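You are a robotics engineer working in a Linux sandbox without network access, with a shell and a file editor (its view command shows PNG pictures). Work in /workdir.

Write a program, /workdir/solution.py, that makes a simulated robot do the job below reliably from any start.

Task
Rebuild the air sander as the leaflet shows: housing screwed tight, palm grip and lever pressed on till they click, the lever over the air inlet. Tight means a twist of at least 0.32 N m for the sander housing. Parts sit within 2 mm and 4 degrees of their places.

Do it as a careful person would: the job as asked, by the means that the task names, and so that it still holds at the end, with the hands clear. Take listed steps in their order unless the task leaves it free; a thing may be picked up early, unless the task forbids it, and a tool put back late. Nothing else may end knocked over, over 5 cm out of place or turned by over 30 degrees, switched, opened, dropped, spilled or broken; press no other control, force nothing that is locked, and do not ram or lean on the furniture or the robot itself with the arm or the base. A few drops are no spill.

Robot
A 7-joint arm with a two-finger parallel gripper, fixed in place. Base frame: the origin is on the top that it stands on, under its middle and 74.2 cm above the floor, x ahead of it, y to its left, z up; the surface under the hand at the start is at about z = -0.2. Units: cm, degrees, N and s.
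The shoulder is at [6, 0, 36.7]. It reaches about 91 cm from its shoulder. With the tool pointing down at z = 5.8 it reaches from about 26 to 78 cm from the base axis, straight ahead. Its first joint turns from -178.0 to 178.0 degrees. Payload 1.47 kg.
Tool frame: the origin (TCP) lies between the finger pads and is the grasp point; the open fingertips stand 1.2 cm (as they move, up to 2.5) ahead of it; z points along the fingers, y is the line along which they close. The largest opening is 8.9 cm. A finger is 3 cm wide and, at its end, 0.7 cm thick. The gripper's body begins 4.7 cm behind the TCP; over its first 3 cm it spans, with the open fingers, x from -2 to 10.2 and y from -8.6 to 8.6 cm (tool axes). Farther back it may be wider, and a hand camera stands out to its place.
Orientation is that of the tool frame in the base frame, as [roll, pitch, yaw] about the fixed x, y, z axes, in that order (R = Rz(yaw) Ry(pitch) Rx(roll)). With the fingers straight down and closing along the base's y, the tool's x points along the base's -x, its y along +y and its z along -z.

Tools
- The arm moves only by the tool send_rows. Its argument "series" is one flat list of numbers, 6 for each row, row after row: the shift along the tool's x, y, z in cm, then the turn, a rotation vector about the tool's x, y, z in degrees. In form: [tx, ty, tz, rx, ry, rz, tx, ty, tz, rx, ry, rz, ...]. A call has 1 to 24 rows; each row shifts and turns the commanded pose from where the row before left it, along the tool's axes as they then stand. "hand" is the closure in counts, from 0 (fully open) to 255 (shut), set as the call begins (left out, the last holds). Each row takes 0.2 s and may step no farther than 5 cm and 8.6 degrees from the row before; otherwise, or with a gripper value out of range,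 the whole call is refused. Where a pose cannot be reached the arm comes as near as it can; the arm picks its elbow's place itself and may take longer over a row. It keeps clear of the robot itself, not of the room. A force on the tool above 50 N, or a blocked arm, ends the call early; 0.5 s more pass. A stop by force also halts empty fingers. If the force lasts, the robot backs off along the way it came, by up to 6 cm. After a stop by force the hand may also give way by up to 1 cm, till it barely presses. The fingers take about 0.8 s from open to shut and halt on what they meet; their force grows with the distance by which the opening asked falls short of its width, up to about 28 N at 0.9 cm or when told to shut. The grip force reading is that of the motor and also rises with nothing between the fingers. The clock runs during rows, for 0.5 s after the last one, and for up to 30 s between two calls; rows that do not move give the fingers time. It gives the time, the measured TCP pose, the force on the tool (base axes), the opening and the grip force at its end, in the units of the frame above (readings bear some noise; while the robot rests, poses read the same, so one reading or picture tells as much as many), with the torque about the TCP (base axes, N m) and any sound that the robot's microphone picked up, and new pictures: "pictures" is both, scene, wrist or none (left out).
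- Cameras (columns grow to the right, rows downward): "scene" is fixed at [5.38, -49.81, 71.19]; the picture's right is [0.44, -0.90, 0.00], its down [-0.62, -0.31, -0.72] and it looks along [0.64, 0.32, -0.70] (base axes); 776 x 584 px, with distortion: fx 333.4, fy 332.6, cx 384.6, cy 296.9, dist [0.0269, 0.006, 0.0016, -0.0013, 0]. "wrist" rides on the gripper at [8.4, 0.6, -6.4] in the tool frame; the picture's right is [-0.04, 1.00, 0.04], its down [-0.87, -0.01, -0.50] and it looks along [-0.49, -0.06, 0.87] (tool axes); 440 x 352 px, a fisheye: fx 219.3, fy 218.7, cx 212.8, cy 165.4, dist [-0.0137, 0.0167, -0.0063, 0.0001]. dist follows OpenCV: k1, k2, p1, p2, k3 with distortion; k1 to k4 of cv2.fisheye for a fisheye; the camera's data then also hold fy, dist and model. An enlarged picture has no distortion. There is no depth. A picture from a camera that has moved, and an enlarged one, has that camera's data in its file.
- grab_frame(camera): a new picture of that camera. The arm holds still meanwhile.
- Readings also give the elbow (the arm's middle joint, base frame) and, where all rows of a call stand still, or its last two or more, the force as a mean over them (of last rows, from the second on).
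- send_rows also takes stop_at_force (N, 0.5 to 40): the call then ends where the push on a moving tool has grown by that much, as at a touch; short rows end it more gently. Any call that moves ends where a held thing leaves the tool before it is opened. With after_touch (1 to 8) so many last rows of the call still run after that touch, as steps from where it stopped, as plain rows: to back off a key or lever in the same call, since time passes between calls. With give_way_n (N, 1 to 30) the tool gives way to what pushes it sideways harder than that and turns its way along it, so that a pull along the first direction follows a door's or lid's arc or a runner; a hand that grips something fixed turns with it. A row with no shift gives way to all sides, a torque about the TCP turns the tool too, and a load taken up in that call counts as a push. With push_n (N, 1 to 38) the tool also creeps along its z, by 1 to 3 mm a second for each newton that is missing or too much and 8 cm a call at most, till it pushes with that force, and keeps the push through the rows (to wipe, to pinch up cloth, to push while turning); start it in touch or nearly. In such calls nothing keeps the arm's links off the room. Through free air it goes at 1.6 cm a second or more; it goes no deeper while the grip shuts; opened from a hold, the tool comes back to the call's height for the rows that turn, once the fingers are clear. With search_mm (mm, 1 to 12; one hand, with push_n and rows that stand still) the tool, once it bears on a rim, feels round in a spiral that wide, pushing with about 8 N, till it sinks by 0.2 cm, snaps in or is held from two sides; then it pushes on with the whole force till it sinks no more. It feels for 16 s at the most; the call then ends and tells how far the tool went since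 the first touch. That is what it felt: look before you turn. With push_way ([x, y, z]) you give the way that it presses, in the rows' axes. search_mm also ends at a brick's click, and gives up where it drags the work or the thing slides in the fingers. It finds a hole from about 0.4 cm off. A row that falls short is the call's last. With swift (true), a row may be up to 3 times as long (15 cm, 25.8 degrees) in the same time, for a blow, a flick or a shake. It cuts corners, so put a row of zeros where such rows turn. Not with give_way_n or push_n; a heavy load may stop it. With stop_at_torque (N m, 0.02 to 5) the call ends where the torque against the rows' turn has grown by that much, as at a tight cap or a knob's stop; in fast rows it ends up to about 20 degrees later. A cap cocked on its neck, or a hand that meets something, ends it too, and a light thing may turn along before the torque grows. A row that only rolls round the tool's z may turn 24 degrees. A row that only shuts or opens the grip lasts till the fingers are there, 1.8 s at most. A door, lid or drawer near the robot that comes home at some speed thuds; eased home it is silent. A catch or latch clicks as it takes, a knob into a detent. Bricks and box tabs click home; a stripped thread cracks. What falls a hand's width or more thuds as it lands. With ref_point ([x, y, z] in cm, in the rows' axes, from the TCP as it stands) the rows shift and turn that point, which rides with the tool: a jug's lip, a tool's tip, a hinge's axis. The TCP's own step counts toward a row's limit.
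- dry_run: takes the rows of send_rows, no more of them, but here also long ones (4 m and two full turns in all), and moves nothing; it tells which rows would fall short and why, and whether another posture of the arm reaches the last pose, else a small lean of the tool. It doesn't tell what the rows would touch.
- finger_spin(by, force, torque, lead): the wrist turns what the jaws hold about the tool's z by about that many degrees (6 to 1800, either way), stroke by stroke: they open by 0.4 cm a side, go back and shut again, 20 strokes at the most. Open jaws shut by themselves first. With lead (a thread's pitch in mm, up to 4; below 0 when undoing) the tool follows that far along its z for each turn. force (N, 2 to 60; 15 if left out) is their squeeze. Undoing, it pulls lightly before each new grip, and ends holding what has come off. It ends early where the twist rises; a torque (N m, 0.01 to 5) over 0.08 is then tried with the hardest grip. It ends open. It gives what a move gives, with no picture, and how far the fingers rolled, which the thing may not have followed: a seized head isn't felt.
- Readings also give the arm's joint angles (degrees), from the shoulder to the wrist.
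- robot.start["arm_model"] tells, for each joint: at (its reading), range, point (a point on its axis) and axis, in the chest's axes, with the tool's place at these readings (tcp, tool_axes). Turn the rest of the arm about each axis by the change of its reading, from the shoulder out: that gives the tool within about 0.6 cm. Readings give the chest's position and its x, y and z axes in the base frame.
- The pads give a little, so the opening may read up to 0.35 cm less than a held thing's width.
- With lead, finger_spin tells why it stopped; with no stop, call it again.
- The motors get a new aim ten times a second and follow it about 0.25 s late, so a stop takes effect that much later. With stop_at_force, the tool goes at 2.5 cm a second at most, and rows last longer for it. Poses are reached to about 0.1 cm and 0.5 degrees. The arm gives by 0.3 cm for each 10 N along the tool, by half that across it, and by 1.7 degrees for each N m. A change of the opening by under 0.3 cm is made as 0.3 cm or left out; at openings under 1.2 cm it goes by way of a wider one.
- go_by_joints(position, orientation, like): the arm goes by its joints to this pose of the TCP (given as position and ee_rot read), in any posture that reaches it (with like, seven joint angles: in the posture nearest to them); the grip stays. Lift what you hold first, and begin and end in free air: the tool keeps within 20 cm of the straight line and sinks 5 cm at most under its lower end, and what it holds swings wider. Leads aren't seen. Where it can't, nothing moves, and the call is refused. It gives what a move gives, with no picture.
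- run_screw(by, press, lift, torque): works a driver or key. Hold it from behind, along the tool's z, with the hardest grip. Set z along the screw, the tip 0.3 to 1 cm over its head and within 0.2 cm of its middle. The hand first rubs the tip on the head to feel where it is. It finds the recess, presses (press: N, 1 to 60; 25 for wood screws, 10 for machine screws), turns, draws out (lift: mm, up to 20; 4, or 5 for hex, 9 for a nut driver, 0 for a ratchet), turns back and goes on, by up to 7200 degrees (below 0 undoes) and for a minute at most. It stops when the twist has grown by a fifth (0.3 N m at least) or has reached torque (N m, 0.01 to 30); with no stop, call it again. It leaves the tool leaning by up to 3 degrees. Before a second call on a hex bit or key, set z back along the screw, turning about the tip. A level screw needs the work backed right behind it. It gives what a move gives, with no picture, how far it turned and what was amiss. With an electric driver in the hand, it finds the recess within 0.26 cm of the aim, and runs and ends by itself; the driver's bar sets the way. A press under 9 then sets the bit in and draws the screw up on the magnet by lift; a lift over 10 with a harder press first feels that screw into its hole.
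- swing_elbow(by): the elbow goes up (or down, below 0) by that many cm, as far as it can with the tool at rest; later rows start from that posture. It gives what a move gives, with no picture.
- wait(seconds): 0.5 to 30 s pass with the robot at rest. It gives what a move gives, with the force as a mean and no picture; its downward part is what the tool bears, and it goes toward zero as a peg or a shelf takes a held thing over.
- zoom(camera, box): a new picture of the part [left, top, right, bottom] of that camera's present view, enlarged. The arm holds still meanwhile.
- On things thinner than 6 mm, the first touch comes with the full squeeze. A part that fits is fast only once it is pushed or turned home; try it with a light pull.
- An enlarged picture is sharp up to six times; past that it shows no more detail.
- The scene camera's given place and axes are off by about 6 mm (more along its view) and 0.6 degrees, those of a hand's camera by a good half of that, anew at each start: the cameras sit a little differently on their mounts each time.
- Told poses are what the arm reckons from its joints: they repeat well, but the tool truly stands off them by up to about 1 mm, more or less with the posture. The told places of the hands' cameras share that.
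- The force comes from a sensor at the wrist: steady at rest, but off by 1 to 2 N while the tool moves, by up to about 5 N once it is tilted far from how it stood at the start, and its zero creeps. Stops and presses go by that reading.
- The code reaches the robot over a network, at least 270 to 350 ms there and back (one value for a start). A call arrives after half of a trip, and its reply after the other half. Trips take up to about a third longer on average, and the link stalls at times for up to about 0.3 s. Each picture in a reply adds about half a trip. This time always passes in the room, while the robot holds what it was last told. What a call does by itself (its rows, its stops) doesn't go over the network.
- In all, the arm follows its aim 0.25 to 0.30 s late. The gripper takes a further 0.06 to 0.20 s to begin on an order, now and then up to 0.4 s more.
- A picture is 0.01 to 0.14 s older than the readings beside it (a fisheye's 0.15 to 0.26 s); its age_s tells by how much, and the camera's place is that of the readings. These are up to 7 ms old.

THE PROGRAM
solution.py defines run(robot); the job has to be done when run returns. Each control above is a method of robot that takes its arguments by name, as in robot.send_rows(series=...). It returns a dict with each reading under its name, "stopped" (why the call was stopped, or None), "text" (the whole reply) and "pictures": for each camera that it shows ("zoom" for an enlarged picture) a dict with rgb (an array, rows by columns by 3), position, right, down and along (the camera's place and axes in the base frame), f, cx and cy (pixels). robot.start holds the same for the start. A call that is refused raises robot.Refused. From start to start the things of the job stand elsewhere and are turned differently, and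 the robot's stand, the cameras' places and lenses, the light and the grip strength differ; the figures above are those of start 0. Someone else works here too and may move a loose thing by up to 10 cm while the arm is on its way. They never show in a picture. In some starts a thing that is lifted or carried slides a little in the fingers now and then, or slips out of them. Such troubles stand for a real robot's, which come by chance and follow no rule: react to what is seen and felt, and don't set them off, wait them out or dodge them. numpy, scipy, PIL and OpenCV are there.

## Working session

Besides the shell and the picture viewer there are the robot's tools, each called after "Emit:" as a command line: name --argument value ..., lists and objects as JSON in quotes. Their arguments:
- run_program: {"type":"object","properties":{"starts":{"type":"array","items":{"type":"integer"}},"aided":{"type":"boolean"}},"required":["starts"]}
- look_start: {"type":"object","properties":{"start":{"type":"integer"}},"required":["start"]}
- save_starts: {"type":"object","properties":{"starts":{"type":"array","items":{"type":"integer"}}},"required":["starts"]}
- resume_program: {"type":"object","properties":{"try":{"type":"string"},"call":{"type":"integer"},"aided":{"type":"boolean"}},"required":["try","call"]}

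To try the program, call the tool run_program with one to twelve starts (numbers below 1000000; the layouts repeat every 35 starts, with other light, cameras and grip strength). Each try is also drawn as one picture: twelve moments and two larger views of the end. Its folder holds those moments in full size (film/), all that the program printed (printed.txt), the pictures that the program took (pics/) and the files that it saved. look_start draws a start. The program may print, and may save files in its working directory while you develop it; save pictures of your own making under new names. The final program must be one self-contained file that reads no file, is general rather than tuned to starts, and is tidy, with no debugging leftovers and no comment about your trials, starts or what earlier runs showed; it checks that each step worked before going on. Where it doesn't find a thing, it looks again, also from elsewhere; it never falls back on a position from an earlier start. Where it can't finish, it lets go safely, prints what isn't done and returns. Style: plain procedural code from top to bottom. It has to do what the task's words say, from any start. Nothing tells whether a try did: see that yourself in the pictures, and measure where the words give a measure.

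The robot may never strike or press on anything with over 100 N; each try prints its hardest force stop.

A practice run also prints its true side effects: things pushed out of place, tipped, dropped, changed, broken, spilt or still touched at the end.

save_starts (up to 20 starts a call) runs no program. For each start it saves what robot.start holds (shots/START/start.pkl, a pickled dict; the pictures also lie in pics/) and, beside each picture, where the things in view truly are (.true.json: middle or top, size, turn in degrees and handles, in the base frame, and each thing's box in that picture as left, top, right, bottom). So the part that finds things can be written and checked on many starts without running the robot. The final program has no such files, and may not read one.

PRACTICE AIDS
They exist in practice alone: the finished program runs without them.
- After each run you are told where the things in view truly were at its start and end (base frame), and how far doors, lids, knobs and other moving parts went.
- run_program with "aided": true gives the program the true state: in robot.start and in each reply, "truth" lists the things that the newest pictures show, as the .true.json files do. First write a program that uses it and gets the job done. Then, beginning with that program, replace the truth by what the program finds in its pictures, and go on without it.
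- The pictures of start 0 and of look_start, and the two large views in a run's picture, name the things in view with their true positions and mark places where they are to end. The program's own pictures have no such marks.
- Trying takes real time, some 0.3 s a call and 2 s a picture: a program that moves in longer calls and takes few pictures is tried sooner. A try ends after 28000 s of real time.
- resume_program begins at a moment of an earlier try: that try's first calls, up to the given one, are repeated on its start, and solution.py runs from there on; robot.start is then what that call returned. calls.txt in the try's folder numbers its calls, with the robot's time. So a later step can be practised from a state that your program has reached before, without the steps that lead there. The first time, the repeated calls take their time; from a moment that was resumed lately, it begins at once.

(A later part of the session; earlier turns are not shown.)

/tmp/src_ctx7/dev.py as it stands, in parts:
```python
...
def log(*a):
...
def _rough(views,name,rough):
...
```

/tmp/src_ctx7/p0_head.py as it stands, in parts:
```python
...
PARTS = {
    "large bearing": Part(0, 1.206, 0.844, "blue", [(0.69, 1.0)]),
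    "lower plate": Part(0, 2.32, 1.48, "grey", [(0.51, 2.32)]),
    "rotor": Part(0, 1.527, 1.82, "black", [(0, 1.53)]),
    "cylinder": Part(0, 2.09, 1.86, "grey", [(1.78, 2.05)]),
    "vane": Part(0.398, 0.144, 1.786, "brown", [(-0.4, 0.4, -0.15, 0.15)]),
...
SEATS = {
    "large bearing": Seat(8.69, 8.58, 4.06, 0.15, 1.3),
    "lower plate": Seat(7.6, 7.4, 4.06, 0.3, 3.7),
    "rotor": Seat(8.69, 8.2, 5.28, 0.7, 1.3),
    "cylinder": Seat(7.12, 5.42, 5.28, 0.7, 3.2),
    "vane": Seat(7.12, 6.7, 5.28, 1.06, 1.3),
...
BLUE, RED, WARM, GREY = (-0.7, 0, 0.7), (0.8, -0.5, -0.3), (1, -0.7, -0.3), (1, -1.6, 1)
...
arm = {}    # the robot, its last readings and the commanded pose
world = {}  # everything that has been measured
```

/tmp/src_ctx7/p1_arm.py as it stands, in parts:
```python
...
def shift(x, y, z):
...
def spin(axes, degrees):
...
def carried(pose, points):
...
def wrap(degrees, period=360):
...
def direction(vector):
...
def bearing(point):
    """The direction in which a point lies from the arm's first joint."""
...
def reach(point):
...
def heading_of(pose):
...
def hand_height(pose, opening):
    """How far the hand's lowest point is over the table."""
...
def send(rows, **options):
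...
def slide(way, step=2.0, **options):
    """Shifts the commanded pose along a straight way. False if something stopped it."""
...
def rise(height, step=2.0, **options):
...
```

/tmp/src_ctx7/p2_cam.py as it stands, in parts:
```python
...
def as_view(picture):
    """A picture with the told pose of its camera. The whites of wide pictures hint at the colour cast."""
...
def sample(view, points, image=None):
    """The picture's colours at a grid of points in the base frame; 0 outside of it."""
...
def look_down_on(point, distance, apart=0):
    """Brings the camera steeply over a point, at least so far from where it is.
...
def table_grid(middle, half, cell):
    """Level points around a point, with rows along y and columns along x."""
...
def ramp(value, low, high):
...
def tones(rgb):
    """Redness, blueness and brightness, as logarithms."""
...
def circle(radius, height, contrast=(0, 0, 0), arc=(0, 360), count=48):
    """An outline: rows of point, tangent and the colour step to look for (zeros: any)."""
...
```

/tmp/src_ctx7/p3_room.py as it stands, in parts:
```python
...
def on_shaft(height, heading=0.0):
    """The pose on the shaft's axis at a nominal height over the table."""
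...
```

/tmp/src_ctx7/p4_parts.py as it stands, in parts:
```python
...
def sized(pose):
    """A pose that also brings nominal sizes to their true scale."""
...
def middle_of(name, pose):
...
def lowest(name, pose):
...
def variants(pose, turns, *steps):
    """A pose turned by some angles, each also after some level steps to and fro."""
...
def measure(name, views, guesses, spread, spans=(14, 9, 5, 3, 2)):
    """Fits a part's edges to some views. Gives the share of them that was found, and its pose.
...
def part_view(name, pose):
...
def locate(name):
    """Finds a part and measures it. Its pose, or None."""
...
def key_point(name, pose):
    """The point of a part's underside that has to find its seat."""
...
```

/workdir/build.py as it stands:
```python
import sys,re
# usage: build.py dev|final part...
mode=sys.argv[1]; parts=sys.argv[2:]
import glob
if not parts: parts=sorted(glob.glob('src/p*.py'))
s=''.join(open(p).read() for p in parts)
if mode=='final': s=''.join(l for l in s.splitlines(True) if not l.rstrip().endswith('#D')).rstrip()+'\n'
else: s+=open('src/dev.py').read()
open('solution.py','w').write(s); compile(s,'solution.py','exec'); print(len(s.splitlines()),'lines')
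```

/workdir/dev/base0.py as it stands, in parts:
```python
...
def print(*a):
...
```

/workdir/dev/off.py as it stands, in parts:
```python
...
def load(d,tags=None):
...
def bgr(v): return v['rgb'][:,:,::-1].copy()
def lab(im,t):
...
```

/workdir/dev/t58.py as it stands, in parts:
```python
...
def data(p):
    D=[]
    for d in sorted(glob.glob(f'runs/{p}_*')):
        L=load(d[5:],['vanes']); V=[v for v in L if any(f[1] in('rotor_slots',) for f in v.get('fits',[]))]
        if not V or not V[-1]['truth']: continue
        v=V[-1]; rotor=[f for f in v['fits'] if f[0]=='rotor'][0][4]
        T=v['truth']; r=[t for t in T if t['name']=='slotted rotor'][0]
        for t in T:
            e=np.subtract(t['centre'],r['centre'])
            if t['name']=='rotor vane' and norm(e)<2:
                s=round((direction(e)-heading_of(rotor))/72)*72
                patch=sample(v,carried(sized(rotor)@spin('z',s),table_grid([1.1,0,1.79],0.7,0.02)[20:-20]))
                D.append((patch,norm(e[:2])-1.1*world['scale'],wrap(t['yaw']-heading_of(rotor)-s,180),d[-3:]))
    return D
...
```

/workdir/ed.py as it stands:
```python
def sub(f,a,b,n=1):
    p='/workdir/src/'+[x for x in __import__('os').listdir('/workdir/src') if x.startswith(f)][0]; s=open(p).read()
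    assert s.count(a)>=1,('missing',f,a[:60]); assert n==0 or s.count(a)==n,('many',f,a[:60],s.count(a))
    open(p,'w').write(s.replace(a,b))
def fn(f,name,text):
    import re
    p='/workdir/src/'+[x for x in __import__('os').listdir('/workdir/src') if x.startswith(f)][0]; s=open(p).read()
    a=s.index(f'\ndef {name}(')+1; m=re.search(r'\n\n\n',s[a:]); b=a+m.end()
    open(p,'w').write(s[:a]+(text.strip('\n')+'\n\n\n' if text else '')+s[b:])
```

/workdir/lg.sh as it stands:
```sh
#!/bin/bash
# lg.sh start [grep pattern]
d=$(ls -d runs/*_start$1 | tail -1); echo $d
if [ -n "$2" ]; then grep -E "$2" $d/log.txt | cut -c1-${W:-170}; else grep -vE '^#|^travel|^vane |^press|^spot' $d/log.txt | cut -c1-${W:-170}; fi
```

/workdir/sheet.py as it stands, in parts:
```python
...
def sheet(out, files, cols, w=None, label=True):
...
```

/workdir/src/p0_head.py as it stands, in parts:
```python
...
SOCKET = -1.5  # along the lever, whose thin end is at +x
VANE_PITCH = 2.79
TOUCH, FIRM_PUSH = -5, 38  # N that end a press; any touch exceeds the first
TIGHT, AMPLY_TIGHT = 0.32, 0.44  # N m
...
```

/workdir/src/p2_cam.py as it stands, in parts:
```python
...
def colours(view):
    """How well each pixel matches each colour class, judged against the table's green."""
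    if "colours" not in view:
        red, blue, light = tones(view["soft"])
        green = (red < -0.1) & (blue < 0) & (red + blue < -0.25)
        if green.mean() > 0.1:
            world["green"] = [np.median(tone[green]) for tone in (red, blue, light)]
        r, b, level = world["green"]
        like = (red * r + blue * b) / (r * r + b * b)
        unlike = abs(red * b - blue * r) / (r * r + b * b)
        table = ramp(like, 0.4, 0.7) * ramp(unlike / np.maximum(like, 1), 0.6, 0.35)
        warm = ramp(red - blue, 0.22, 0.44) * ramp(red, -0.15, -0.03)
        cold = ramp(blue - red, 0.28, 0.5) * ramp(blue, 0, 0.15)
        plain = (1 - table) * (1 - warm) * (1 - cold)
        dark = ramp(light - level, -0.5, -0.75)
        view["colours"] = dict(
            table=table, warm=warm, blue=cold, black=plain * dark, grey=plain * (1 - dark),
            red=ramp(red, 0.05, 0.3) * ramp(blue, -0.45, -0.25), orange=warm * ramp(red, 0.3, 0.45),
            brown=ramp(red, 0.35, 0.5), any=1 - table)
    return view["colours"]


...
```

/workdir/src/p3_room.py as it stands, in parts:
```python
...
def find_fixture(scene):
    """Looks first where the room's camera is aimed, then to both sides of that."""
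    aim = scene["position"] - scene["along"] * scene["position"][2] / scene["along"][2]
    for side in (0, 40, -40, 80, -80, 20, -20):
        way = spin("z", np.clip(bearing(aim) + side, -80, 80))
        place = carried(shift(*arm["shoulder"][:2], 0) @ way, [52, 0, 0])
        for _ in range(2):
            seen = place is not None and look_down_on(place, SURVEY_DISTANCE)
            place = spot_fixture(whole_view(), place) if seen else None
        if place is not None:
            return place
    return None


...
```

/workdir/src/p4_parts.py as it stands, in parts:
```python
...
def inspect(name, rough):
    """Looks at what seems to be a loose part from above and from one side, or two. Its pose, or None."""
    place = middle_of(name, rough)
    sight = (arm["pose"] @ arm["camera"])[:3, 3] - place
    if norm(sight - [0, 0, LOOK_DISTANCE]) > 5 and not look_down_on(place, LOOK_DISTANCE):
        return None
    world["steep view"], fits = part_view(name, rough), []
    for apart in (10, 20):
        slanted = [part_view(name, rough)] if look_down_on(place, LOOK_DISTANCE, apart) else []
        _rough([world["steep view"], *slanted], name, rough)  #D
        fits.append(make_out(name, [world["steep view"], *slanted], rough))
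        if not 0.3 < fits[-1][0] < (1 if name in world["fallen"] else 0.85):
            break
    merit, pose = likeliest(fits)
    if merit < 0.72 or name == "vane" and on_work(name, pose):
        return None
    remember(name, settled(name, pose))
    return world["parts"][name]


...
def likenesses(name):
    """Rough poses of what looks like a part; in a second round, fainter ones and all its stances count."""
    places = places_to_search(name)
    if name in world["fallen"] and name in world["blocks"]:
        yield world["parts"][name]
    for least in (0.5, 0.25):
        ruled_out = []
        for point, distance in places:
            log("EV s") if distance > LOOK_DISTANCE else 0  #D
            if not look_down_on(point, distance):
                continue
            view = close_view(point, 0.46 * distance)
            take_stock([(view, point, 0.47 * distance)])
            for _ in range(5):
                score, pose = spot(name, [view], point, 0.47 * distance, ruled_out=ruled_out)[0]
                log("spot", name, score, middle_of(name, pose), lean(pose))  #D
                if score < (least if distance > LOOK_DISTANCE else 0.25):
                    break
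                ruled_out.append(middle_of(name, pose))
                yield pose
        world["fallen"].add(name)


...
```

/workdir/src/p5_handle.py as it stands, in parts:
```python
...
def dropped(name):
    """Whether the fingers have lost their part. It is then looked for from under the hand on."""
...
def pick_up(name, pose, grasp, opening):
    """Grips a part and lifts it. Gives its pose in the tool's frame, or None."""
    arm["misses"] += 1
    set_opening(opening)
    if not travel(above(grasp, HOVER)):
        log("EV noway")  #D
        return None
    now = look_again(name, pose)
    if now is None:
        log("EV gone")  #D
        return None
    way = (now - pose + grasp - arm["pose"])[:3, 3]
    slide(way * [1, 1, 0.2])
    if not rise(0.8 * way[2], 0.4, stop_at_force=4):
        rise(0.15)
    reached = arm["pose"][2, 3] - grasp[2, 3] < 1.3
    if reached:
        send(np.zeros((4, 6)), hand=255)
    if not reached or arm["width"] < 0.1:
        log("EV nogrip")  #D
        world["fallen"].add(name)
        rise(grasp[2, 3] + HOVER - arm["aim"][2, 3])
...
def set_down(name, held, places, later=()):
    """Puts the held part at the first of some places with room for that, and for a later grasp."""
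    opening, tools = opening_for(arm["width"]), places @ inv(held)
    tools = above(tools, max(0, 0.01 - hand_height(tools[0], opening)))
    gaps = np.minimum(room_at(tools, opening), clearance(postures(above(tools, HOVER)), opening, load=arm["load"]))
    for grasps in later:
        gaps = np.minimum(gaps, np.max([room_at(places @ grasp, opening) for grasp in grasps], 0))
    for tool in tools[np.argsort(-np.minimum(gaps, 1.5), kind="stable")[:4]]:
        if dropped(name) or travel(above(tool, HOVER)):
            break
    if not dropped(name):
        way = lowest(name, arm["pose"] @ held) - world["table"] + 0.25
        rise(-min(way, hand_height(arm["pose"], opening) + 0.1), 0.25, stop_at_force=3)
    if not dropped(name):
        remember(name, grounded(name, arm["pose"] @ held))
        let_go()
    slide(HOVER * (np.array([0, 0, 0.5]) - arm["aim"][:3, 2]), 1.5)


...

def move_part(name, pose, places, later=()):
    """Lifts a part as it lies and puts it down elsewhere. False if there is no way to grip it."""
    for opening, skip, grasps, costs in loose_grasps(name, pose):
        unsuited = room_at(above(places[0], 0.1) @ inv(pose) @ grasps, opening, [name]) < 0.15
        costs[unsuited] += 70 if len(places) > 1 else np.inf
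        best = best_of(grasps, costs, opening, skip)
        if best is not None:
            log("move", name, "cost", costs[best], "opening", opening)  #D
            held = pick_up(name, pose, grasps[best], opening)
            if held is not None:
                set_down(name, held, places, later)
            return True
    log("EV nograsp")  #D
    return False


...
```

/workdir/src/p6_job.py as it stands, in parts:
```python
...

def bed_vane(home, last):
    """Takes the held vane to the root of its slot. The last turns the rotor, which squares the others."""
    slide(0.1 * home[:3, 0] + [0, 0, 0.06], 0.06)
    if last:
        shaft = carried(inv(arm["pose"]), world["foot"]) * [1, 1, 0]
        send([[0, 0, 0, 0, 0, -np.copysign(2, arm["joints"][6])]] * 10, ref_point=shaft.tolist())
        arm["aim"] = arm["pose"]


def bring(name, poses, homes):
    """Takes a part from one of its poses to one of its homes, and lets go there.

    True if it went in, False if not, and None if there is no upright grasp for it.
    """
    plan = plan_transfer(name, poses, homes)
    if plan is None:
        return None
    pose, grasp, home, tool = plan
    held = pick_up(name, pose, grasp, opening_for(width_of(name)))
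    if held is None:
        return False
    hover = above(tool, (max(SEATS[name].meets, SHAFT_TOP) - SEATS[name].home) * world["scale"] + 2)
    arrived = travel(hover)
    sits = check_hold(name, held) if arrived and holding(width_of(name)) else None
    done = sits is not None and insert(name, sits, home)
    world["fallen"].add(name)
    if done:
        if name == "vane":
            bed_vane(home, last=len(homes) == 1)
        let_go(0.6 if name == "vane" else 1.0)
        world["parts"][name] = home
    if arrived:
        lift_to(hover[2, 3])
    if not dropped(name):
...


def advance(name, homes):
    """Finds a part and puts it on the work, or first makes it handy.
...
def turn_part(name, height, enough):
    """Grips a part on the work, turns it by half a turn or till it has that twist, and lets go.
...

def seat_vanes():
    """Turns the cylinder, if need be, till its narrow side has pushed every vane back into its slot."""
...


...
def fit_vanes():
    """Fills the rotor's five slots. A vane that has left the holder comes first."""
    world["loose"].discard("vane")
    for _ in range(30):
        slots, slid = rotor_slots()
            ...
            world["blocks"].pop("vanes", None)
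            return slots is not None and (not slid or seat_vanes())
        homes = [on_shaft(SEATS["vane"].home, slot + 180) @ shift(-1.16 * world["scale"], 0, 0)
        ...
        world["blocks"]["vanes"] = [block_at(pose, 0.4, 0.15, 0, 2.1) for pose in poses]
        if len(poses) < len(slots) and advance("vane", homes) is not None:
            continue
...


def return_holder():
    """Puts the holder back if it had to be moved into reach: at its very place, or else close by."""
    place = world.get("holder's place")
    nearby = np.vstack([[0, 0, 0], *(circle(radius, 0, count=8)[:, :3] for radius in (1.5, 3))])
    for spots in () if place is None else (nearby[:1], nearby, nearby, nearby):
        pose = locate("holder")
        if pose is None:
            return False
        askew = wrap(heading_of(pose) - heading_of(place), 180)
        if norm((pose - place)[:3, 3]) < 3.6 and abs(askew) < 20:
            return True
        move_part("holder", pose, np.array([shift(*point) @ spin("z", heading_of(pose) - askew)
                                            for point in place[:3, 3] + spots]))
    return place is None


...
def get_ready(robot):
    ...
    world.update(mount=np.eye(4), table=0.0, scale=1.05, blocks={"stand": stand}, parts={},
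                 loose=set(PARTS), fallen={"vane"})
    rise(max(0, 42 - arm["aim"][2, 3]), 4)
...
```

```bash
cd /workdir && python3 - <<'EOF'
from ed import *
fn('p6','bed_vane','''def bed_vane(held, home, last):
    """Takes the held vane to the root of its slot.

    The last one also squares the others. They keep their direction while the rotor turns, till they
    jam askew in their slots; so it turns the rotor that far, and back by their play.
    """
    free, key = arm["force"], key_point("vane", held)
    slide(0.1 * home[:3, 0] + [0, 0, 0.06], 0.06)
    slide(0.025 * (arm["force"] - free) * [1, 1, 0])
    if last:
        way, shaft = np.copysign(1, arm["joints"][6]), carried(inv(arm["pose"]), world["foot"]) * [1, 1, 0]
        send([[0, 0, 0, 0, 0, -2 * way]] * 7, ref_point=shaft.tolist())
        goal = carried(arm["pose"] @ shift(*shaft) @ spin("z", VANE_PLAY * way), key - shaft)
        send([[0, 0, 0, 0, 0, way]] * 5, ref_point=shaft.tolist())
        arm["aim"] = arm["pose"]
        for _ in range(2):
            slide((goal - carried(arm["pose"], key)) * [0.7, 0.7, 0])
            log("bed", way * wrap(direction(carried(arm["pose"], key) - world["foot"]) - direction(goal - world["foot"])), way)  #D
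''')
sub('p6','bed_vane(home, last=len(homes) == 1)','bed_vane(sits, home, last=len(homes) == 1)')
sub('p0','VANE_PITCH = 2.79\n','VANE_PITCH = 2.79  # in the holder\nVANE_PLAY = 8  # degrees round the shaft that take a vane across its slot and square it\n')
fn('p6','rotor_slots','''def slid_out(view, slot):
    """How far the vane in a slot stands from its root."""
    warmth = sample(view, carried(slot, table_grid([1.1, 0, 1.79], 0.7, 0.02)[20:-20])) @ WARM
    return 0.02 * ndimage.center_of_mass(ramp(warmth / warmth.max(), 0.5, 0.8))[1] - 0.7


def rotor_slots():
    """The directions of the rotor's empty slots, and how far at most a vane has slid outward.

    None if the rotor cannot be made out. A vane that lies across a slot does not fill it.
    """
    rotor, turns = on_shaft(SEATS["rotor"].home), np.arange(0, 360, 72)
    if not look_down_on(middle_of("rotor", rotor), 18):
        return None, 0
    view = part_view("rotor", rotor)
    found, rotor = measure("rotor", [view], variants(rotor, range(0, 72, 6)),
                           (0.05, 0.05, 0.003, 0.05, 0.05, 20), (7, 4, 3, 2))
    slots = sized(np.array(variants(rotor, turns)))
    middle, *beside = tones(np.mean([[sample(view, carried(slot, table_grid([*point, 1.79], 0.1, 0.05)))
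                                      for slot in slots]
                                     for point in ((1.25, 0), (1.12, -0.38), (1.12, 0.38))], (2, 3)))[0]
    filled = (middle > 0.25) & (np.max(beside, 0) < 0.25)
    slid = max((slid_out(view, slot) for slot in slots[filled]), default=0)
    log("slots", found, heading_of(rotor), 10 * (rotor - on_shaft(5.28))[:3, 3], middle, np.max(beside), slid)  #D
    return heading_of(rotor) + turns[~filled] if found > 0.45 else None, slid
''')
fn('p6','seat_vanes','''def seat_vanes(slid):
    """Turns the cylinder, if need be, till its narrow side has pushed every vane back into its slot."""
    for _ in range(4):
        if slid > 0.17:
            log("EV cam")  #D
            turn_part("cylinder", SEATS["cylinder"].home, 0)
            slid = rotor_slots()[1]
    return slid < 0.22
''')
sub('p6','(not slid or seat_vanes())','seat_vanes(slid)')
sub('p6','''        if len(poses) < len(slots) and advance("vane", homes) is not None:''','''        stray = len(poses) < len(slots) and (arm["misses"] < 4 or not poses)
        if stray and advance("vane", homes) is not None:''')
sub('p6','''A vane that has left the holder comes first."""
    world["loose"].discard("vane")
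    for _ in range(30):''','''A vane that has left the holder is tried first."""
    world["loose"].discard("vane")
    for _ in range(40):''')
sub('p6','''loose=set(PARTS), fallen={"vane"})''','''loose=set(PARTS), fallen={"vane"}, green=TABLE_GREEN)''')
sub('p0','''TILTS = ''','''TABLE_GREEN = (-0.45, -0.25, 4.6)  # its rough tones, till it has been seen
TILTS = ''')
fn('p6','return_holder','''def return_holder():
    """Puts the holder back if it had to be moved into reach."""
    place = world.get("holder's place")
    nearby = np.vstack([[0, 0, 0], *(circle(radius, 0, count=8)[:, :3] for radius in (1.5, 3))])
    for attempt in range(0 if place is None else 3):
        pose = locate("holder")
        if pose is None:
            return False
        askew = wrap(heading_of(pose) - heading_of(place), 180)
        if norm((pose - place)[:3, 3]) < 3.6 and abs(askew) < 20:
            return True
        places = [shift(*point) @ spin("z", heading_of(pose) - askew) for point in place[:3, 3] + nearby]
        move_part("holder", pose, np.array(places), insist=attempt == 0)
    return place is None
''')
sub('p5','''def move_part(name, pose, places, later=()):
    """Lifts a part as it lies and puts it down elsewhere. False if there is no way to grip it."""''','''def move_part(name, pose, places, later=(), insist=False):
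    """Lifts a part as it lies and puts it down elsewhere. False if there is no way to grip it.

    It prefers a grasp that suits the first of the places, or insists on one.
    """''')
sub('p5','70 if len(places) > 1 else np.inf','np.inf if insist else 70')
sub('p5','''    if not dropped(name):
        way = lowest(name, arm["pose"] @ held) - world["table"] + 0.25
        rise(-min(way, hand_height(arm["pose"], opening) + 0.1), 0.25, stop_at_force=3)
''','''    for short, step in ((0.7, 0.3), (-0.25, 0.12)):
        way = min(lowest(name, arm["pose"] @ held) - world["table"], hand_height(arm["pose"], opening) - 0.15)
        if dropped(name) or not rise(short - way, step, stop_at_force=3):
            break
''')
sub('p5','''    if not rise(0.8 * way[2], 0.4, stop_at_force=4):''','''    deeper = 0.3 * min(arm["misses"] - 1, 4) * (name in world["fallen"] and name != "housing")
    if not rise(0.8 * way[2] - deeper, 0.4, stop_at_force=4):''')
sub('p5','''"""Grips a part and lifts it. Gives its pose in the tool's frame, or None."""''','''"""Grips a part, deeper after each miss, and lifts it. Gives its pose in the tool's frame, or None."""''')
sub('p4','''        _rough([world["steep view"]''','''        if fits and not slanted:
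            break
        _rough([world["steep view"]''')
EOF
python3 - <<'EOF'
import pickle,glob,numpy as np
G=np.array([pickle.load(open(f,'rb'))[1].get('green',[np.nan]*3) for f in glob.glob('/workdir/runs/04*/log.pkl')+glob.glob('/workdir/runs/036*/log.pkl')]); print(np.nanpercentile(G,[0,50,100],axis=0))
EOF
python3 build.py dev
```

```text
[[-0.43630123 -0.48321867  4.65223408]
 [-0.32031572 -0.22242856  4.90410161]
 [-0.21132183 -0.06474209  5.10098267]]
1880 lines
```

```bash
cd /workdir && sed -i 's/TABLE_GREEN = (-0.45, -0.25, 4.6)/TABLE_GREEN = (-0.3, -0.2, 4.9)/' src/p0_head.py && cat > dev/t59.py <<'EOF'
exec(open('dev/off.py').read())
R={}
for d in sorted(glob.glob('runs/0[234]*')):
    s=int(d.split('start')[1])
    if s in R: continue
    try: L,w,a=pickle.load(open(d+'/log.pkl','rb'))
    except Exception: continue
    W=[p for p in L if p.get('model')=='fisheye']; S=[p for p in L if p.get('tag','').startswith('finding') and p.get('model')!='fisheye']
    if len(W)<3 or 'foot' not in w or w['foot'] is None: continue
    world.clear(); world.update(w); G=[]
    for p in W:
        v=as_view(dict(p,rgb=cv2.imdecode(p['jpg'],1))); r,b,l=tones(v['soft']); g=(r<-.08)&(b<.1)
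        if g.mean()>.1: G.append((np.median(r[g]),np.median(b[g])))
    p=S[-3]; v=as_view(dict(p,rgb=cv2.imdecode(p['jpg'],1))); r,b,l=tones(sample(v,(circle(4.1*w['scale'],0.55)[:,:3]+w['foot'])[None]))
    G=np.array(G); R[s]=(*G.max(0),G.sum(1).max(),np.median(r),np.median(b),G[-1,1])
A=np.array(list(R.values())); print(len(A)); print(np.sort(A,0)[[0,1,2,len(A)//2,-3,-2,-1]].round(2)); print(np.sort(A[:,4]-A[:,5])[[0,1,-1]])
EOF
python3 dev/t59.py
```

```text
Traceback (most recent call last):
  File "/workdir/dev/t59.py", line 14, in <module>
    p=S[-3]; v=as_view(dict(p,rgb=cv2.imdecode(p['jpg'],1))); r,b,l=tones(sample(v,(circle(4.1*w['scale'],0.55)[:,:3]+w['foot'])[None]))
      ~^^^^
IndexError: list index out of range
```

```bash
cd /workdir && sed -i 's/if len(W)<3 or/if len(W)<3 or len(S)<5 or/' dev/t59.py && python3 dev/t59.py; python3 build.py dev
```

```text
78
[[-0.46 -0.41 -0.78 -1.06  0.   -0.42]
 [-0.42 -0.41 -0.74 -0.93  0.   -0.41]
 [-0.42 -0.38 -0.73 -0.89  0.   -0.39]
 [-0.3  -0.21 -0.52 -0.44  0.36 -0.21]
 [-0.22 -0.09 -0.34  0.    0.58 -0.09]
 [-0.21 -0.08 -0.34  0.    0.59 -0.08]
 [-0.2  -0.04 -0.3   0.    0.61 -0.04]]
[0.13  0.154 0.923]
1880 lines
```

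```bash
cd /workdir && python3 - <<'EOF'
from ed import *
sub('p2','(blue < 0) & (red + blue < -0.25)','(blue < 0.05) & (red + blue < -0.22)')
EOF
python3 build.py dev
```

```text
1880 lines
```

Emit:
run_program --starts '[298,300,312,311,313,314,333,339,315,316,317,319]' --aided true

```text
start 298: the program ran to its end; ended at 39 s after 28 calls; force stops 0; side effects: none; picture: runs/042_start298/film.png
truly, at the start (base frame, cm): large bearing middle [54.4, 16.7, -0.3], turned 142.0 degrees; lower end plate middle [30.4, 40.8, 0.1], turned 43.0 degrees; slotted rotor middle [51.5, 27.2, 0.3], turned 135.0 degrees; motor cylinder middle [26.6, 53.2, 0.3], turned 53.0 degrees; rotor vane middle [16.0, 35.3, 0.7], turned 3.0 degrees; upper end plate middle [34.4, 10.1, -0.1], turned 109.0 degrees; small bearing middle [52.0, 39.4, -0.3], turned 97.0 degrees; sander housing middle [49.8, 61.6, 1.5], turned 42.0 degrees; palm grip middle [40.1, 48.5, -0.1], turned 18.0 degrees; throttle lever middle [59.9, 51.2, -0.2], turned 54.0 degrees; vane holder middle [16.7, 29.2, -0.2], turned 97.0 degrees; leaflet middle [12.0, 60.5, 11.7], turned 43.0 degrees
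truly, at the end (base frame, cm): large bearing middle [54.4, 16.7, -0.3], turned 142.0 degrees; lower end plate middle [30.4, 40.8, 0.1], turned 43.0 degrees; slotted rotor middle [51.5, 27.2, 0.3], turned 135.0 degrees; motor cylinder middle [26.6, 53.2, 0.3], turned 53.0 degrees; upper end plate middle [34.4, 10.1, -0.1], turned 109.0 degrees; small bearing middle [52.0, 39.4, -0.3], turned 97.0 degrees; sander housing middle [49.8, 61.6, 1.5], turned 42.0 degrees; palm grip middle [40.1, 48.5, -0.1], turned 18.0 degrees; throttle lever middle [59.9, 51.2, -0.2], turned 54.0 degrees
Nothing is done: the fixture could not be found and measured.

start 300: the program ran to its end; ended at 1708 s after 977 calls; force stops 0; side effects: none; picture: runs/042_start300/film.png
truly, at the start (base frame, cm): large bearing middle [55.8, 39.5, -0.3], turned -160.0 degrees; lower end plate middle [52.5, 24.4, 0.0], turned -115.0 degrees; slotted rotor middle [26.3, 10.9, 0.2], turned -160.0 degrees; motor cylinder middle [63.4, 37.3, 0.2], turned 46.0 degrees; upper end plate middle [57.1, 12.2, -0.1], turned -121.0 degrees; small bearing middle [65.5, 51.6, -0.3], turned -90.0 degrees; sander housing middle [41.7, 46.2, 1.4], turned -90.0 degrees; palm grip middle [39.7, 16.0, -0.1], turned -64.0 degrees; throttle lever middle [58.2, 51.2, -0.2], turned 7.0 degrees; vane holder middle [21.2, 25.2, -0.2], turned 54.0 degrees
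truly, at the end (base frame, cm): sander housing middle [41.8, 32.6, 6.7], turned 63.0 degrees; palm grip middle [41.0, 31.1, 9.4], turned -56.0 degrees; throttle lever middle [41.7, 32.5, 10.6], turned 63.0 degrees; vane holder middle [22.5, 25.9, -0.2], turned 53.0 degrees; leaflet middle [12.0, 43.2, 13.4], turned 45.0 degrees
The sander is rebuilt.

start 312: the program ran to its end; ended at 1443 s after 824 calls; force stops 0; side effects: none; picture: runs/042_start312/film.png
truly, at the start (base frame, cm): large bearing middle [52.0, 17.3, 0.3], turned -34.0 degrees; lower end plate middle [38.2, 9.0, 0.6], turned -82.0 degrees; slotted rotor middle [30.9, 4.0, 0.8], turned 31.0 degrees; motor cylinder middle [32.8, 20.1, 0.8], turned -59.0 degrees; rotor vane middle [18.8, 8.9, 1.2], turned 164.0 degrees; rotor vane middle [19.4, 11.8, 1.2], turned -11.0 degrees; rotor vane middle [20.0, 14.8, 1.2], turned -11.0 degrees; rotor vane middle [20.6, 17.7, 1.2], turned -11.0 degrees; rotor vane middle [21.2, 20.6, 1.2], turned -11.0 degrees; upper end plate middle [47.0, 36.9, 0.5], turned -33.0 degrees; small bearing middle [59.8, 22.8, 0.3], turned 118.0 degrees; sander housing middle [28.7, 35.4, 2.0], turned -124.0 degrees; palm grip middle [41.0, 54.7, 0.5], turned 91.0 degrees; throttle lever middle [44.7, 47.1, 0.4], turned 45.0 degrees; leaflet middle [6.6, 43.9, 12.4], turned 34.0 degrees
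truly, at the end (base frame, cm): sander housing middle [40.7, 27.3, 7.5], turned -95.0 degrees; palm grip middle [40.9, 29.0, 10.3], turned 64.0 degrees; throttle lever middle [40.7, 27.4, 11.5], turned -95.0 degrees; vane holder middle [21.9, 15.8, 0.4], turned 81.0 degrees
The sander is rebuilt.

start 311: the program ran to its end; ended at 1840 s after 1030 calls; force stops 0; side effects: none; picture: runs/042_start311/film.png
truly, at the start (base frame, cm): large bearing middle [43.2, -18.1, 0.1], turned 3.0 degrees; lower end plate middle [66.7, 35.3, 0.5], turned -88.0 degrees; slotted rotor middle [28.8, 13.5, 0.6], turned -142.0 degrees; motor cylinder middle [65.3, -1.3, 0.7], turned 31.0 degrees; upper end plate middle [45.4, 6.8, 0.3], turned 47.0 degrees; small bearing middle [87.1, 7.3, 0.1], turned 114.0 degrees; sander housing middle [21.2, 3.9, 1.8], turned 179.0 degrees; palm grip middle [54.9, 28.5, 0.3], turned -153.0 degrees; throttle lever middle [51.7, -6.3, 0.2], turned -109.0 degrees; leaflet middle [75.3, -15.0, 12.0], turned -153.0 degrees; vane holder middle [75.9, 15.2, 0.2], turned -157.0 degrees
truly, at the end (base frame, cm): sander housing middle [57.0, 13.9, 7.0], turned 44.0 degrees; palm grip middle [55.8, 12.7, 9.6], turned -175.0 degrees; throttle lever middle [56.9, 13.8, 10.7], turned 44.0 degrees
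The sander is rebuilt.

start 313: the program ran to its end; ended at 1508 s after 896 calls; force stops 0; side effects: none; picture: runs/042_start313/film.png
truly, at the start (base frame, cm): large bearing middle [15.5, 43.4, 0.3], turned -40.0 degrees; lower end plate middle [54.1, 17.9, 0.7], turned 158.0 degrees; slotted rotor middle [31.7, 1.9, 0.8], turned 7.0 degrees; motor cylinder middle [49.7, 58.2, 0.9], turned -83.0 degrees; upper end plate middle [32.3, 57.3, 0.5], turned 89.0 degrees; small bearing middle [39.1, 27.9, 0.3], turned -129.0 degrees; sander housing middle [64.0, 46.8, 2.0], turned -86.0 degrees; palm grip middle [28.0, 18.4, 0.5], turned -55.0 degrees; throttle lever middle [58.4, 54.0, 0.4], turned 49.0 degrees; leaflet middle [12.1, 61.8, 13.3], turned 52.0 degrees; vane holder middle [17.5, 28.9, 0.4], turned 19.0 degrees
truly, at the end (base frame, cm): sander housing middle [40.0, 35.7, 7.5], turned -41.0 degrees; palm grip middle [38.7, 36.9, 10.2], turned -53.0 degrees; throttle lever middle [39.9, 35.8, 11.4], turned -41.0 degrees; vane holder middle [18.1, 29.1, 0.4], turned 19.0 degrees
The sander is rebuilt.

start 314: the program ran to its end; ended at 1316 s after 777 calls; force stops 0; side effects: none; picture: runs/042_start314/film.png
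truly, at the start (base frame, cm): large bearing middle [32.5, -45.9, 0.3], turned -95.0 degrees; lower end plate middle [47.6, -50.4, 0.6], turned 24.0 degrees; slotted rotor middle [56.7, -23.7, 0.8], turned -167.0 degrees; motor cylinder middle [3.3, -30.3, 0.8], turned 165.0 degrees; upper end plate middle [37.9, -25.4, 0.5], turned -52.0 degrees; small bearing middle [48.5, -22.5, 0.3], turned -23.0 degrees; sander housing middle [26.6, -34.0, 1.9], turned -81.0 degrees; palm grip middle [61.0, -16.5, 0.5], turned -162.0 degrees; throttle lever middle [30.3, -19.9, 0.3], turned 179.0 degrees; vane holder middle [58.5, -41.3, 0.4], turned 160.0 degrees
truly, at the end (base frame, cm): sander housing middle [40.6, -33.0, 7.2], turned 104.0 degrees; palm grip middle [41.0, -34.6, 9.9], turned 171.0 degrees; throttle lever middle [40.7, -33.1, 11.1], turned 104.0 degrees; vane holder middle [58.6, -41.3, 0.4], turned 160.0 degrees
The sander is rebuilt.

start 333: the program ran to its end; ended at 1505 s after 824 calls; force stops 1, the hardest at 50 N; side effects: none; picture: runs/042_start333/film.png
truly, at the start (base frame, cm): large bearing middle [54.4, 16.7, -0.3], turned 142.0 degrees; lower end plate middle [30.4, 40.8, 0.1], turned 43.0 degrees; slotted rotor middle [51.5, 27.2, 0.3], turned 135.0 degrees; motor cylinder middle [26.6, 53.2, 0.3], turned 53.0 degrees; rotor vane middle [17.4, 23.1, 0.7], turned 7.0 degrees; rotor vane middle [17.0, 26.2, 0.7], turned 7.0 degrees; rotor vane middle [16.7, 29.2, 0.7], turned 7.0 degrees; rotor vane middle [16.3, 32.2, 0.7], turned 7.0 degrees; rotor vane middle [16.0, 35.3, 0.7], turned 3.0 degrees; upper end plate middle [34.4, 10.1, -0.1], turned 109.0 degrees; small bearing middle [52.0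, 39.4, -0.3], turned 97.0 degrees; sander housing middle [49.8, 61.6, 1.5], turned 42.0 degrees; palm grip middle [40.1, 48.5, -0.1], turned 18.0 degrees; throttle lever middle [59.9, 51.2, -0.2], turned 54.0 degrees
truly, at the end (base frame, cm): sander housing middle [43.4, 37.5, 7.1], turned -34.0 degrees; palm grip middle [41.9, 38.5, 10.0], turned -54.0 degrees; throttle lever middle [43.3, 37.6, 11.2], turned -33.0 degrees; vane holder middle [18.0, 29.9, -0.2], turned 97.0 degrees
The sander is rebuilt.

start 339: the program ran to its end; ended at 1344 s after 805 calls; force stops 0; side effects: none; picture: runs/042_start339/film.png
truly, at the start (base frame, cm): large bearing middle [56.7, 13.5, -0.4], turned -89.0 degrees; lower end plate middle [65.6, 16.8, -0.1], turned 112.0 degrees; slotted rotor middle [46.9, 11.3, 0.1], turned -50.0 degrees; motor cylinder middle [62.7, 56.2, 0.1], turned 38.0 degrees; rotor vane middle [25.3, 12.8, 0.4], turned 137.0 degrees; rotor vane middle [27.4, 14.7, 0.4], turned 129.0 degrees; rotor vane middle [29.5, 16.6, 0.4], turned 125.0 degrees; rotor vane middle [31.6, 18.5, 0.4], turned -48.0 degrees; rotor vane middle [33.7, 20.4, 0.4], turned -48.0 degrees; upper end plate middle [59.3, 32.0, -0.2], turned 85.0 degrees; small bearing middle [54.0, 20.2, -0.4], turned 172.0 degrees; sander housing middle [41.7, 36.8, 1.2], turned -3.0 degrees; palm grip middle [25.7, 1.5, -0.2], turned -118.0 degrees; throttle lever middle [54.6, 49.1, -0.4], turned 41.0 degrees
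truly, at the end (base frame, cm): sander housing middle [48.6, 27.6, 6.4], turned 152.0 degrees; palm grip middle [50.1, 26.9, 9.1], turned -91.0 degrees; throttle lever middle [48.8, 27.6, 10.2], turned 152.0 degrees; vane holder middle [29.7, 16.7, -0.3], turned -138.0 degrees; leaflet middle [27.3, 49.8, 12.1], turned 40.0 degrees
The sander is rebuilt.

start 315: the program ran to its end; ended at 1367 s after 810 calls; force stops 0; side effects: none; picture: runs/042_start315/film.png
truly, at the start (base frame, cm): large bearing middle [41.4, -14.1, 0.2], turned 55.0 degrees; lower end plate middle [57.4, -1.3, 0.5], turned 33.0 degrees; slotted rotor middle [58.3, -21.7, 0.7], turned -159.0 degrees; motor cylinder middle [23.9, 4.6, 0.7], turned 123.0 degrees; rotor vane middle [26.9, -7.9, 1.1], turned 93.0 degrees; rotor vane middle [29.7, -8.1, 1.1], turned -94.0 degrees; rotor vane middle [32.6, -8.3, 1.1], turned -94.0 degrees; upper end plate middle [50.8, -3.8, 0.4], turned 165.0 degrees; small bearing middle [55.0, -26.3, 0.2], turned 3.0 degrees; sander housing middle [78.3, 1.1, 1.8], turned -5.0 degrees; palm grip middle [43.9, -37.5, 0.4], turned -58.0 degrees; throttle lever middle [69.5, -21.7, 0.3], turned 37.0 degrees; leaflet middle [69.7, 19.1, 12.4], turned -6.0 degrees; vane holder middle [32.6, -8.3, 0.3], turned -4.0 degrees; tool oil bottle middle [12.2, 32.9, 10.6], turned -6.0 degrees
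truly, at the end (base frame, cm): sander housing middle [54.2, -14.3, 7.0], turned -156.0 degrees; palm grip middle [55.8, -13.6, 9.7], turned -26.0 degrees; throttle lever middle [54.4, -14.2, 10.8], turned -156.0 degrees; vane holder middle [32.7, -8.4, 0.3], turned -4.0 degrees
The sander is rebuilt.

start 316: the program ran to its end; ended at 1408 s after 836 calls; force stops 0; side effects: none; picture: runs/042_start316/film.png
truly, at the start (base frame, cm): large bearing middle [36.2, -9.6, -0.4], turned -148.0 degrees; lower end plate middle [67.7, -24.7, 0.0], turned -16.0 degrees; slotted rotor middle [29.7, -13.2, 0.1], turned -84.0 degrees; motor cylinder middle [26.5, -38.0, 0.2], turned -26.0 degrees; upper end plate middle [64.1, -13.9, -0.2], turned -134.0 degrees; small bearing middle [44.0, -11.7, -0.4], turned 107.0 degrees; sander housing middle [50.7, -39.9, 1.3], turned -42.0 degrees; palm grip middle [75.4, -12.6, -0.2], turned -112.0 degrees; throttle lever middle [29.9, -21.8, -0.3], turned -180.0 degrees
truly, at the end (base frame, cm): sander housing middle [50.6, -23.2, 6.8], turned 142.0 degrees; palm grip middle [51.9, -24.3, 9.6], turned -129.0 degrees; throttle lever middle [50.7, -23.3, 10.8], turned 142.0 degrees; vane holder middle [66.0, -38.8, -0.3], turned 150.0 degrees
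The sander is rebuilt.

start 317: the program ran to its end; ended at 1325 s after 777 calls; force stops 0; side effects: none; picture: runs/042_start317/film.png
truly, at the start (base frame, cm): large bearing middle [55.3, -18.2, 0.4], turned -5.0 degrees; lower end plate middle [51.9, -11.4, 0.8], turned 161.0 degrees; slotted rotor middle [41.1, -40.8, 1.0], turned 81.0 degrees; motor cylinder middle [60.9, -11.1, 1.0], turned 90.0 degrees; rotor vane middle [73.4, -29.6, 1.3], turned 105.0 degrees; rotor vane middle [70.6, -30.3, 1.3], turned 105.0 degrees; rotor vane middle [67.8, -31.1, 1.3], turned 105.0 degrees; rotor vane middle [64.9, -31.9, 1.3], turned 105.0 degrees; rotor vane middle [62.1, -32.7, 1.3], turned -72.0 degrees; upper end plate middle [38.4, -35.9, 0.6], turned 111.0 degrees; small bearing middle [56.5, -40.1, 0.4], turned 34.0 degrees; sander housing middle [35.1, -19.1, 2.1], turned -47.0 degrees; palm grip middle [67.5, -22.6, 0.6], turned 60.0 degrees; throttle lever middle [23.9, -28.6, 0.5], turned -153.0 degrees
truly, at the end (base frame, cm): sander housing middle [48.3, -25.6, 7.5], turned 162.0 degrees; palm grip middle [50.0, -26.2, 10.3], turned 43.0 degrees; throttle lever middle [48.5, -25.7, 11.5], turned 162.0 degrees; vane holder middle [67.9, -31.1, 0.5], turned -164.0 degrees
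The sander is rebuilt.

start 319: the program ran to its end; ended at 1554 s after 903 calls; force stops 0; side effects: none; picture: runs/042_start319/film.png
truly, at the start (base frame, cm): large bearing middle [65.3, 52.7, 0.3], turned 65.0 degrees; lower end plate middle [23.4, 30.8, 0.6], turned -16.0 degrees; slotted rotor middle [43.5, 40.7, 0.8], turned -148.0 degrees; motor cylinder middle [48.1, 46.7, 0.8], turned -12.0 degrees; upper end plate middle [36.4, 30.9, 0.5], turned -38.0 degrees; small bearing middle [53.9, 25.3, 0.3], turned 72.0 degrees; sander housing middle [76.6, 44.9, 2.0], turned -141.0 degrees; palm grip middle [44.0, 20.7, 0.5], turned 175.0 degrees; throttle lever middle [62.7, 39.0, 0.4], turned 49.0 degrees; vane holder middle [26.9, 20.5, 0.4], turned 60.0 degrees
truly, at the end (base frame, cm): sander housing middle [48.9, 33.7, 7.4], turned 50.0 degrees; palm grip middle [47.8, 32.4, 10.1], turned -173.0 degrees; throttle lever middle [48.8, 33.6, 11.3], turned 50.0 degrees; vane holder middle [26.7, 20.5, 0.4], turned 60.0 degrees
The sander is rebuilt.
```

```bash
cd /workdir && python3 dev/sum.py 042 | sed -E 's/ =-?0\.0[0-9]//g; s/The sander is rebuilt\./OK/; s/  snap//g'; python3 dev/t33.py 042; for d in runs/042_*; do echo -n "${d: -3} "; grep "^bed" $d/log.txt | tr '\n' ' '; echo; done; grep "^fixture\|^travel" runs/042_start298/log.txt | cut -c1-60; python3 - <<'EOF'
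exec(open('dev/off.py').read())
L=load('042_start298'); sheet('v/a.png',[lab(bgr(v),v['i']) for v in L[:8]],4,260)
EOF
```

```text
298 L18 Nothing is done: the fixture could not be found and measured. 
300 L20 OK |LB i|LEP i|R mv10 gone SLIP#205 lost SLIP#224 lost mv0 tip i  thud SLIPstopped:|C SLIP#325 lost i  thud SLIPstopped:|V i i i i mv0 i cam|UEP i|SB mv30 i SLIP#680|H mv2 tip i 0.480|PG i|L mv11 feel 10.860 i|E mv1
311 L31 OK |LB i|LEP i|R i|C i|V SLIP#273 lost mv21 nogrip mv17 nogrip SLIP#325 mv21 tip i i i mv10 i SLIP#582 lost i|UEP gone i|SB mv40 i|H mv54 tip SLIP#790 lost tip i 0.440|PG i|L feel 10.880 i|E mv14
312 L32 OK |LB i|LEP i|R gone mv20 i|C i|V i mv120 i i i i|UEP i|SB i|H mv4 tip i 0.450|PG i SLIP#742|L feel 10.900 i|E mv53
313 L33 OK |LB SLIP#93 lost s i|LEP nogrip SLIP#234 i|R i|C mv10 i|V i i SLIP#463 lost i i i|UEP i|SB i|H tip i 0.450|PG i|L mv10 feel 10.830 i|E
314 L34 OK |LB i|LEP i|R i|C i|V i i i i mv0 i|UEP i|SB i|H tip i 0.460|PG i|L feel 10.820 i|E mv3
315 L0 OK |LB i|LEP i|R SLIP#189 SLIP#191 lost i|C mv20 i|V i i i i mv0 i|UEP i|SB i|H tip i 0.460|PG i|L i|E mv3
316 L1 OK |LB feel 8.630 i|LEP nogrip mv20 i|R i|C SLIP#271 lost i  thud SLIPstopped:|V i i mv10 i i i|UEP i|SB i|H tip i 0.450|PG i|L feel 10.900 i|E mv11
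317 L2 OK |LB i|LEP i|R i|C i|V i i i i mv2 i|UEP i|SB i|H tip i 0.440|PG i SLIP#697 =-0.11|L feel 10.960 i|E mv1
319 L4 OK |LB mv30 i|LEP i|R i|C i|V i i++ i i mv0 i|UEP i|SB i SLIP#571 =-0.41 mv4 i|H mv45 tip i 0.440|PG i SLIP#822 =-0.10|L feel 10.800 i|E mv3
333 L18 OK |LB i|LEP i|R feel 8.470 i|C i|V i i i i mv1 i|UEP feel 8.220 i|SB i F50#527|H mv35 tip i 0.500|PG i|L mv10 feel 10.800 i|E mv1
339 L24 OK |LB i|LEP SLIP#153 lost onwork|R i|C mv30 i|V i i i i mv0 i|UEP feel 8.300 i|SB i|H tip i 0.440|PG mv12 i|L i|E mv4
300 1.04 1.31/+0/0 1.10/+1/0 1.12/+0/0 1.12/+0/0 1.06/+0/0
311 1.01 1.11/-2/0 1.05/+0/0 1.19/-1/0 1.11/+0/0 1.11/+0/0
312 1.07 1.13/-3/0 1.09/-4/0 1.07/-3/0 1.13/+0/0 1.06/-4/0
313 1.06 1.13/+1/0 1.10/+1/0 1.07/+1/0 1.14/+1/0 1.17/+1/0
314 1.03 1.09/-1/0 1.11/+1/0 1.17/+1/0 1.05/+1/0 1.17/+1/0
315 1.02 1.19/+0/0 1.20/+0/0 1.10/+1/0 1.23/+1/0 1.12/+1/0
316 1.07 1.14/+0/0 1.14/+0/0 1.13/+0/0 1.14/-1/0 1.10/+0/0
317 1.06 1.17/-1/0 1.11/-2/0 1.24/-2/0 1.01/-2/0 1.06/-2/0
319 1.05 1.06/+0/0 1.21/-2/0 1.15/-2/0 1.15/-1/0 1.06/-2/0
333 1.10 1.19/+1/0 1.22/+0/0 1.17/+0/0 1.06/+0/0 1.15/+0/0
339 1.02 1.00/+4/0 1.19/-1/0 1.25/-1/0 1.18/-2/0 1.10/-1/0
(array([0., 1., 2., 3., 4.]), array([19, 22,  9,  2,  3]))
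298 
300 bed 1.133 1.000 bed -0.066 1.000 
311 bed 2.228 -1.000 bed 1.109 -1.000 
312 bed 2.091 1.000 bed 2.091 1.000 
313 bed 3.576 1.000 bed -0.250 1.000 
314 bed 3.508 1.000 bed -0.245 1.000 
315 bed 3.725 1.000 bed -0.015 1.000 
316 bed -2.135 1.000 bed -1.964 1.000 
317 bed 3.317 1.000 bed 2.836 1.000 
319 bed -0.903 1.000 bed -1.015 1.000 
333 bed 3.536 1.000 bed 1.452 1.000 
339 bed 1.269 -1.000 bed 1.889 -1.000 
travel [ 14.417 -45.263  37.295] ends [10.737  5.772] gap 2.
fixture [-32.98 -99.22   0.7 ] 0.000
travel [ 23.504 -42.579  37.295] ends [5.754 5.772] gap 2.00
fixture [-22.687 -96.287   0.7  ] 0.000
travel [ 14.417 -45.263  37.295] ends [5.689 5.772] gap 2.00
fixture [-32.98 -99.22   0.7 ] 0.000
travel [ 46.769 -21.362  37.295] ends [5.685 5.772] gap 2.00
fixture [22.624 20.028  0.7  ] 0.000
travel [ 14.417 -45.263  37.295] ends [5.808 5.772] gap 2.00
fixture [-32.98 -99.22   0.7 ] 0.000
travel [ 14.417 -45.263  37.295] ends [5.741 5.772] gap 2.00
fixture [-32.98 -99.22   0.7 ] 0.000
travel [ 14.417 -45.263  37.295] ends [5.742 5.772] gap 2.00
fixture [-32.98 -99.22   0.7 ] 0.000
```

View /workdir/v/a.png

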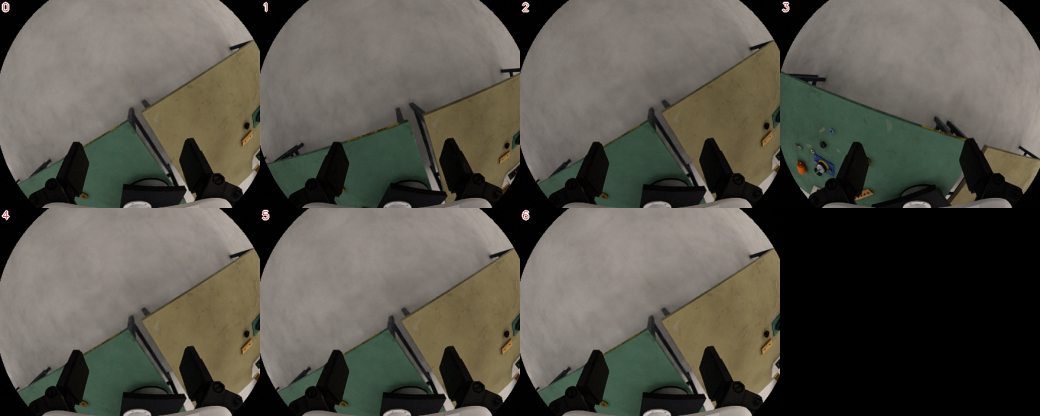

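```bash
cd /workdir && python3 - <<'EOF'
from ed import *
sub('p3','''"""Looks first where the room's camera is aimed, then to both sides of that."""''','''"""Looks first where the room's camera is aimed, then ahead and to both sides."""''')
sub('p3','''    for side in (0, 40, -40, 80, -80, 20, -20):
        way = spin("z", np.clip(bearing(aim) + side, -80, 80))
        place = carried(shift(*arm["shoulder"][:2], 0) @ way, [52, 0, 0])
''','''    for side in (np.clip(bearing(aim), -55, 55), 0, 45, -45, 25, -25, 70, -70):
        place = carried(shift(*arm["shoulder"][:2], 0) @ spin("z", side), [52, 0, 0])
''')
sub('p6','''        for _ in range(2):
            slide((goal - carried(arm["pose"], key)) * [0.7, 0.7, 0])
''','''        for _ in range(5):
            miss = (goal - carried(arm["pose"], key)) * [1, 1, 0]
            if norm(miss) > 0.02:
                slide(0.7 * miss)
''')
EOF
W=200 ./lg.sh 300 "^slots" | tail -2 | awk '{print $NF}'; for s in 316 313; do grep -B7 "EV nogrip" runs/042_start$s/log.txt | grep -v "pic\|wait" | cut -c1-150; grep -A14 "EV nogrip" runs/042_start$s/log.txt | grep "^spot\|^fit" | head -3; done; grep -B8 "^#527" runs/042_start333/log.txt | cut -c1-150
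```

```text
0.227
0.168
#141 224.4 go_b [67.77, -24.72, 6.32] F [-0.3, 0.2, 0.1] Tz 0.000 w 6.160 [-21  59  -2  71   2  50   4] 
again lower plate 0.937 [ 0.016 -0.002 -0.   ] 0.002
#144 227.3 send [67.69, -24.77, 5.53] F [-0.2, 0.3, 0.1] Tz 0.000 w 6.160  
#145 230.2 send [67.71, -24.77, 1.91] F [-0.5, 0.4, 0.1] Tz 0.000 w 6.160 {'stop_at_force': 4} 
#146 232.4 send [67.7, -24.76, 1.92] F [-0.6, 0.4, 0.2] Tz 0.000 w 0.000 {'hand': 255} 
EV nogrip
fit lower plate 0.000 0.000 0.000 0.000 TRUE err [-116.5   15.     0.4] yaw 13 tilt 0
fit lower plate 0.000 0.000 90.000 0.079 TRUE err [-115.3   16.3   17.2] yaw -172 tilt 0
again lower plate 0.979 [ 0.041  0.048 -0.   ] 0.001
#230 364.6 send [54.2, 17.9, 6.13] F [0.3, 0.2, -0.2] Tz 0.000 w 6.150  
#231 367.3 send [54.22, 17.91, 3.52] F [0.4, -0.2, 0.3] Tz -0.020 w 6.150 {'stop_at_force': 4} stopped in row 10: TOUCH
#232 368.3 send [54.19, 17.89, 3.63] F [-0.1, 0.0, 0.3] Tz -0.010 w 6.150  
#233 370.5 send [54.3, 17.98, 3.87] F [0.3, 0.7, 2.9] Tz 0.000 w 0.000 {'hand': 255} 
EV nogrip
fit lower plate 0.299 0.135 90.178 -0.015 TRUE err [-10.4 -14.3  16. ] yaw -161 tilt 0
fit lower plate 0.195 0.095 21.667 -0.860 TRUE err [-16.  -23.3  -0.6] yaw -162 tilt 0
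#523 920.9 send [41.94, 38.43, 11.8] F [-4.3, -5.3, 18.6] Tz 0.000 w 1.320  
press small bearing 0.572 [-4.3 -5.3 18.6]
#524 922.4 send [41.95, 38.4, 11.59] F [-4.1, -3.8, 18.8] Tz 0.010 w 1.320  
press small bearing 0.381 [-4.1 -3.8 18.8]
#525 924.1 send [41.95, 38.4, 11.55] F [-4.2, -4.1, 22.1] Tz 0.010 w 1.320  
press small bearing 0.344 [-4.2 -4.1 22.1]
#526 925.6 send [41.95, 38.38, 11.46] F [-5.5, -5.9, 26.3] Tz 0.010 w 1.350  
press small bearing 0.262 [-5.5 -5.9 26.3]
#527 927.7 send [41.86, 38.33, 11.38] F [0.1, -0.2, 0.0] Tz 0.010 w 1.320   | stopped in row 3: the force on the tool passed its limit at 50 N (the re
```

```bash
cd /workdir && python3 build.py dev src/p*.py src/x_slip.py
```

```text
1903 lines
```

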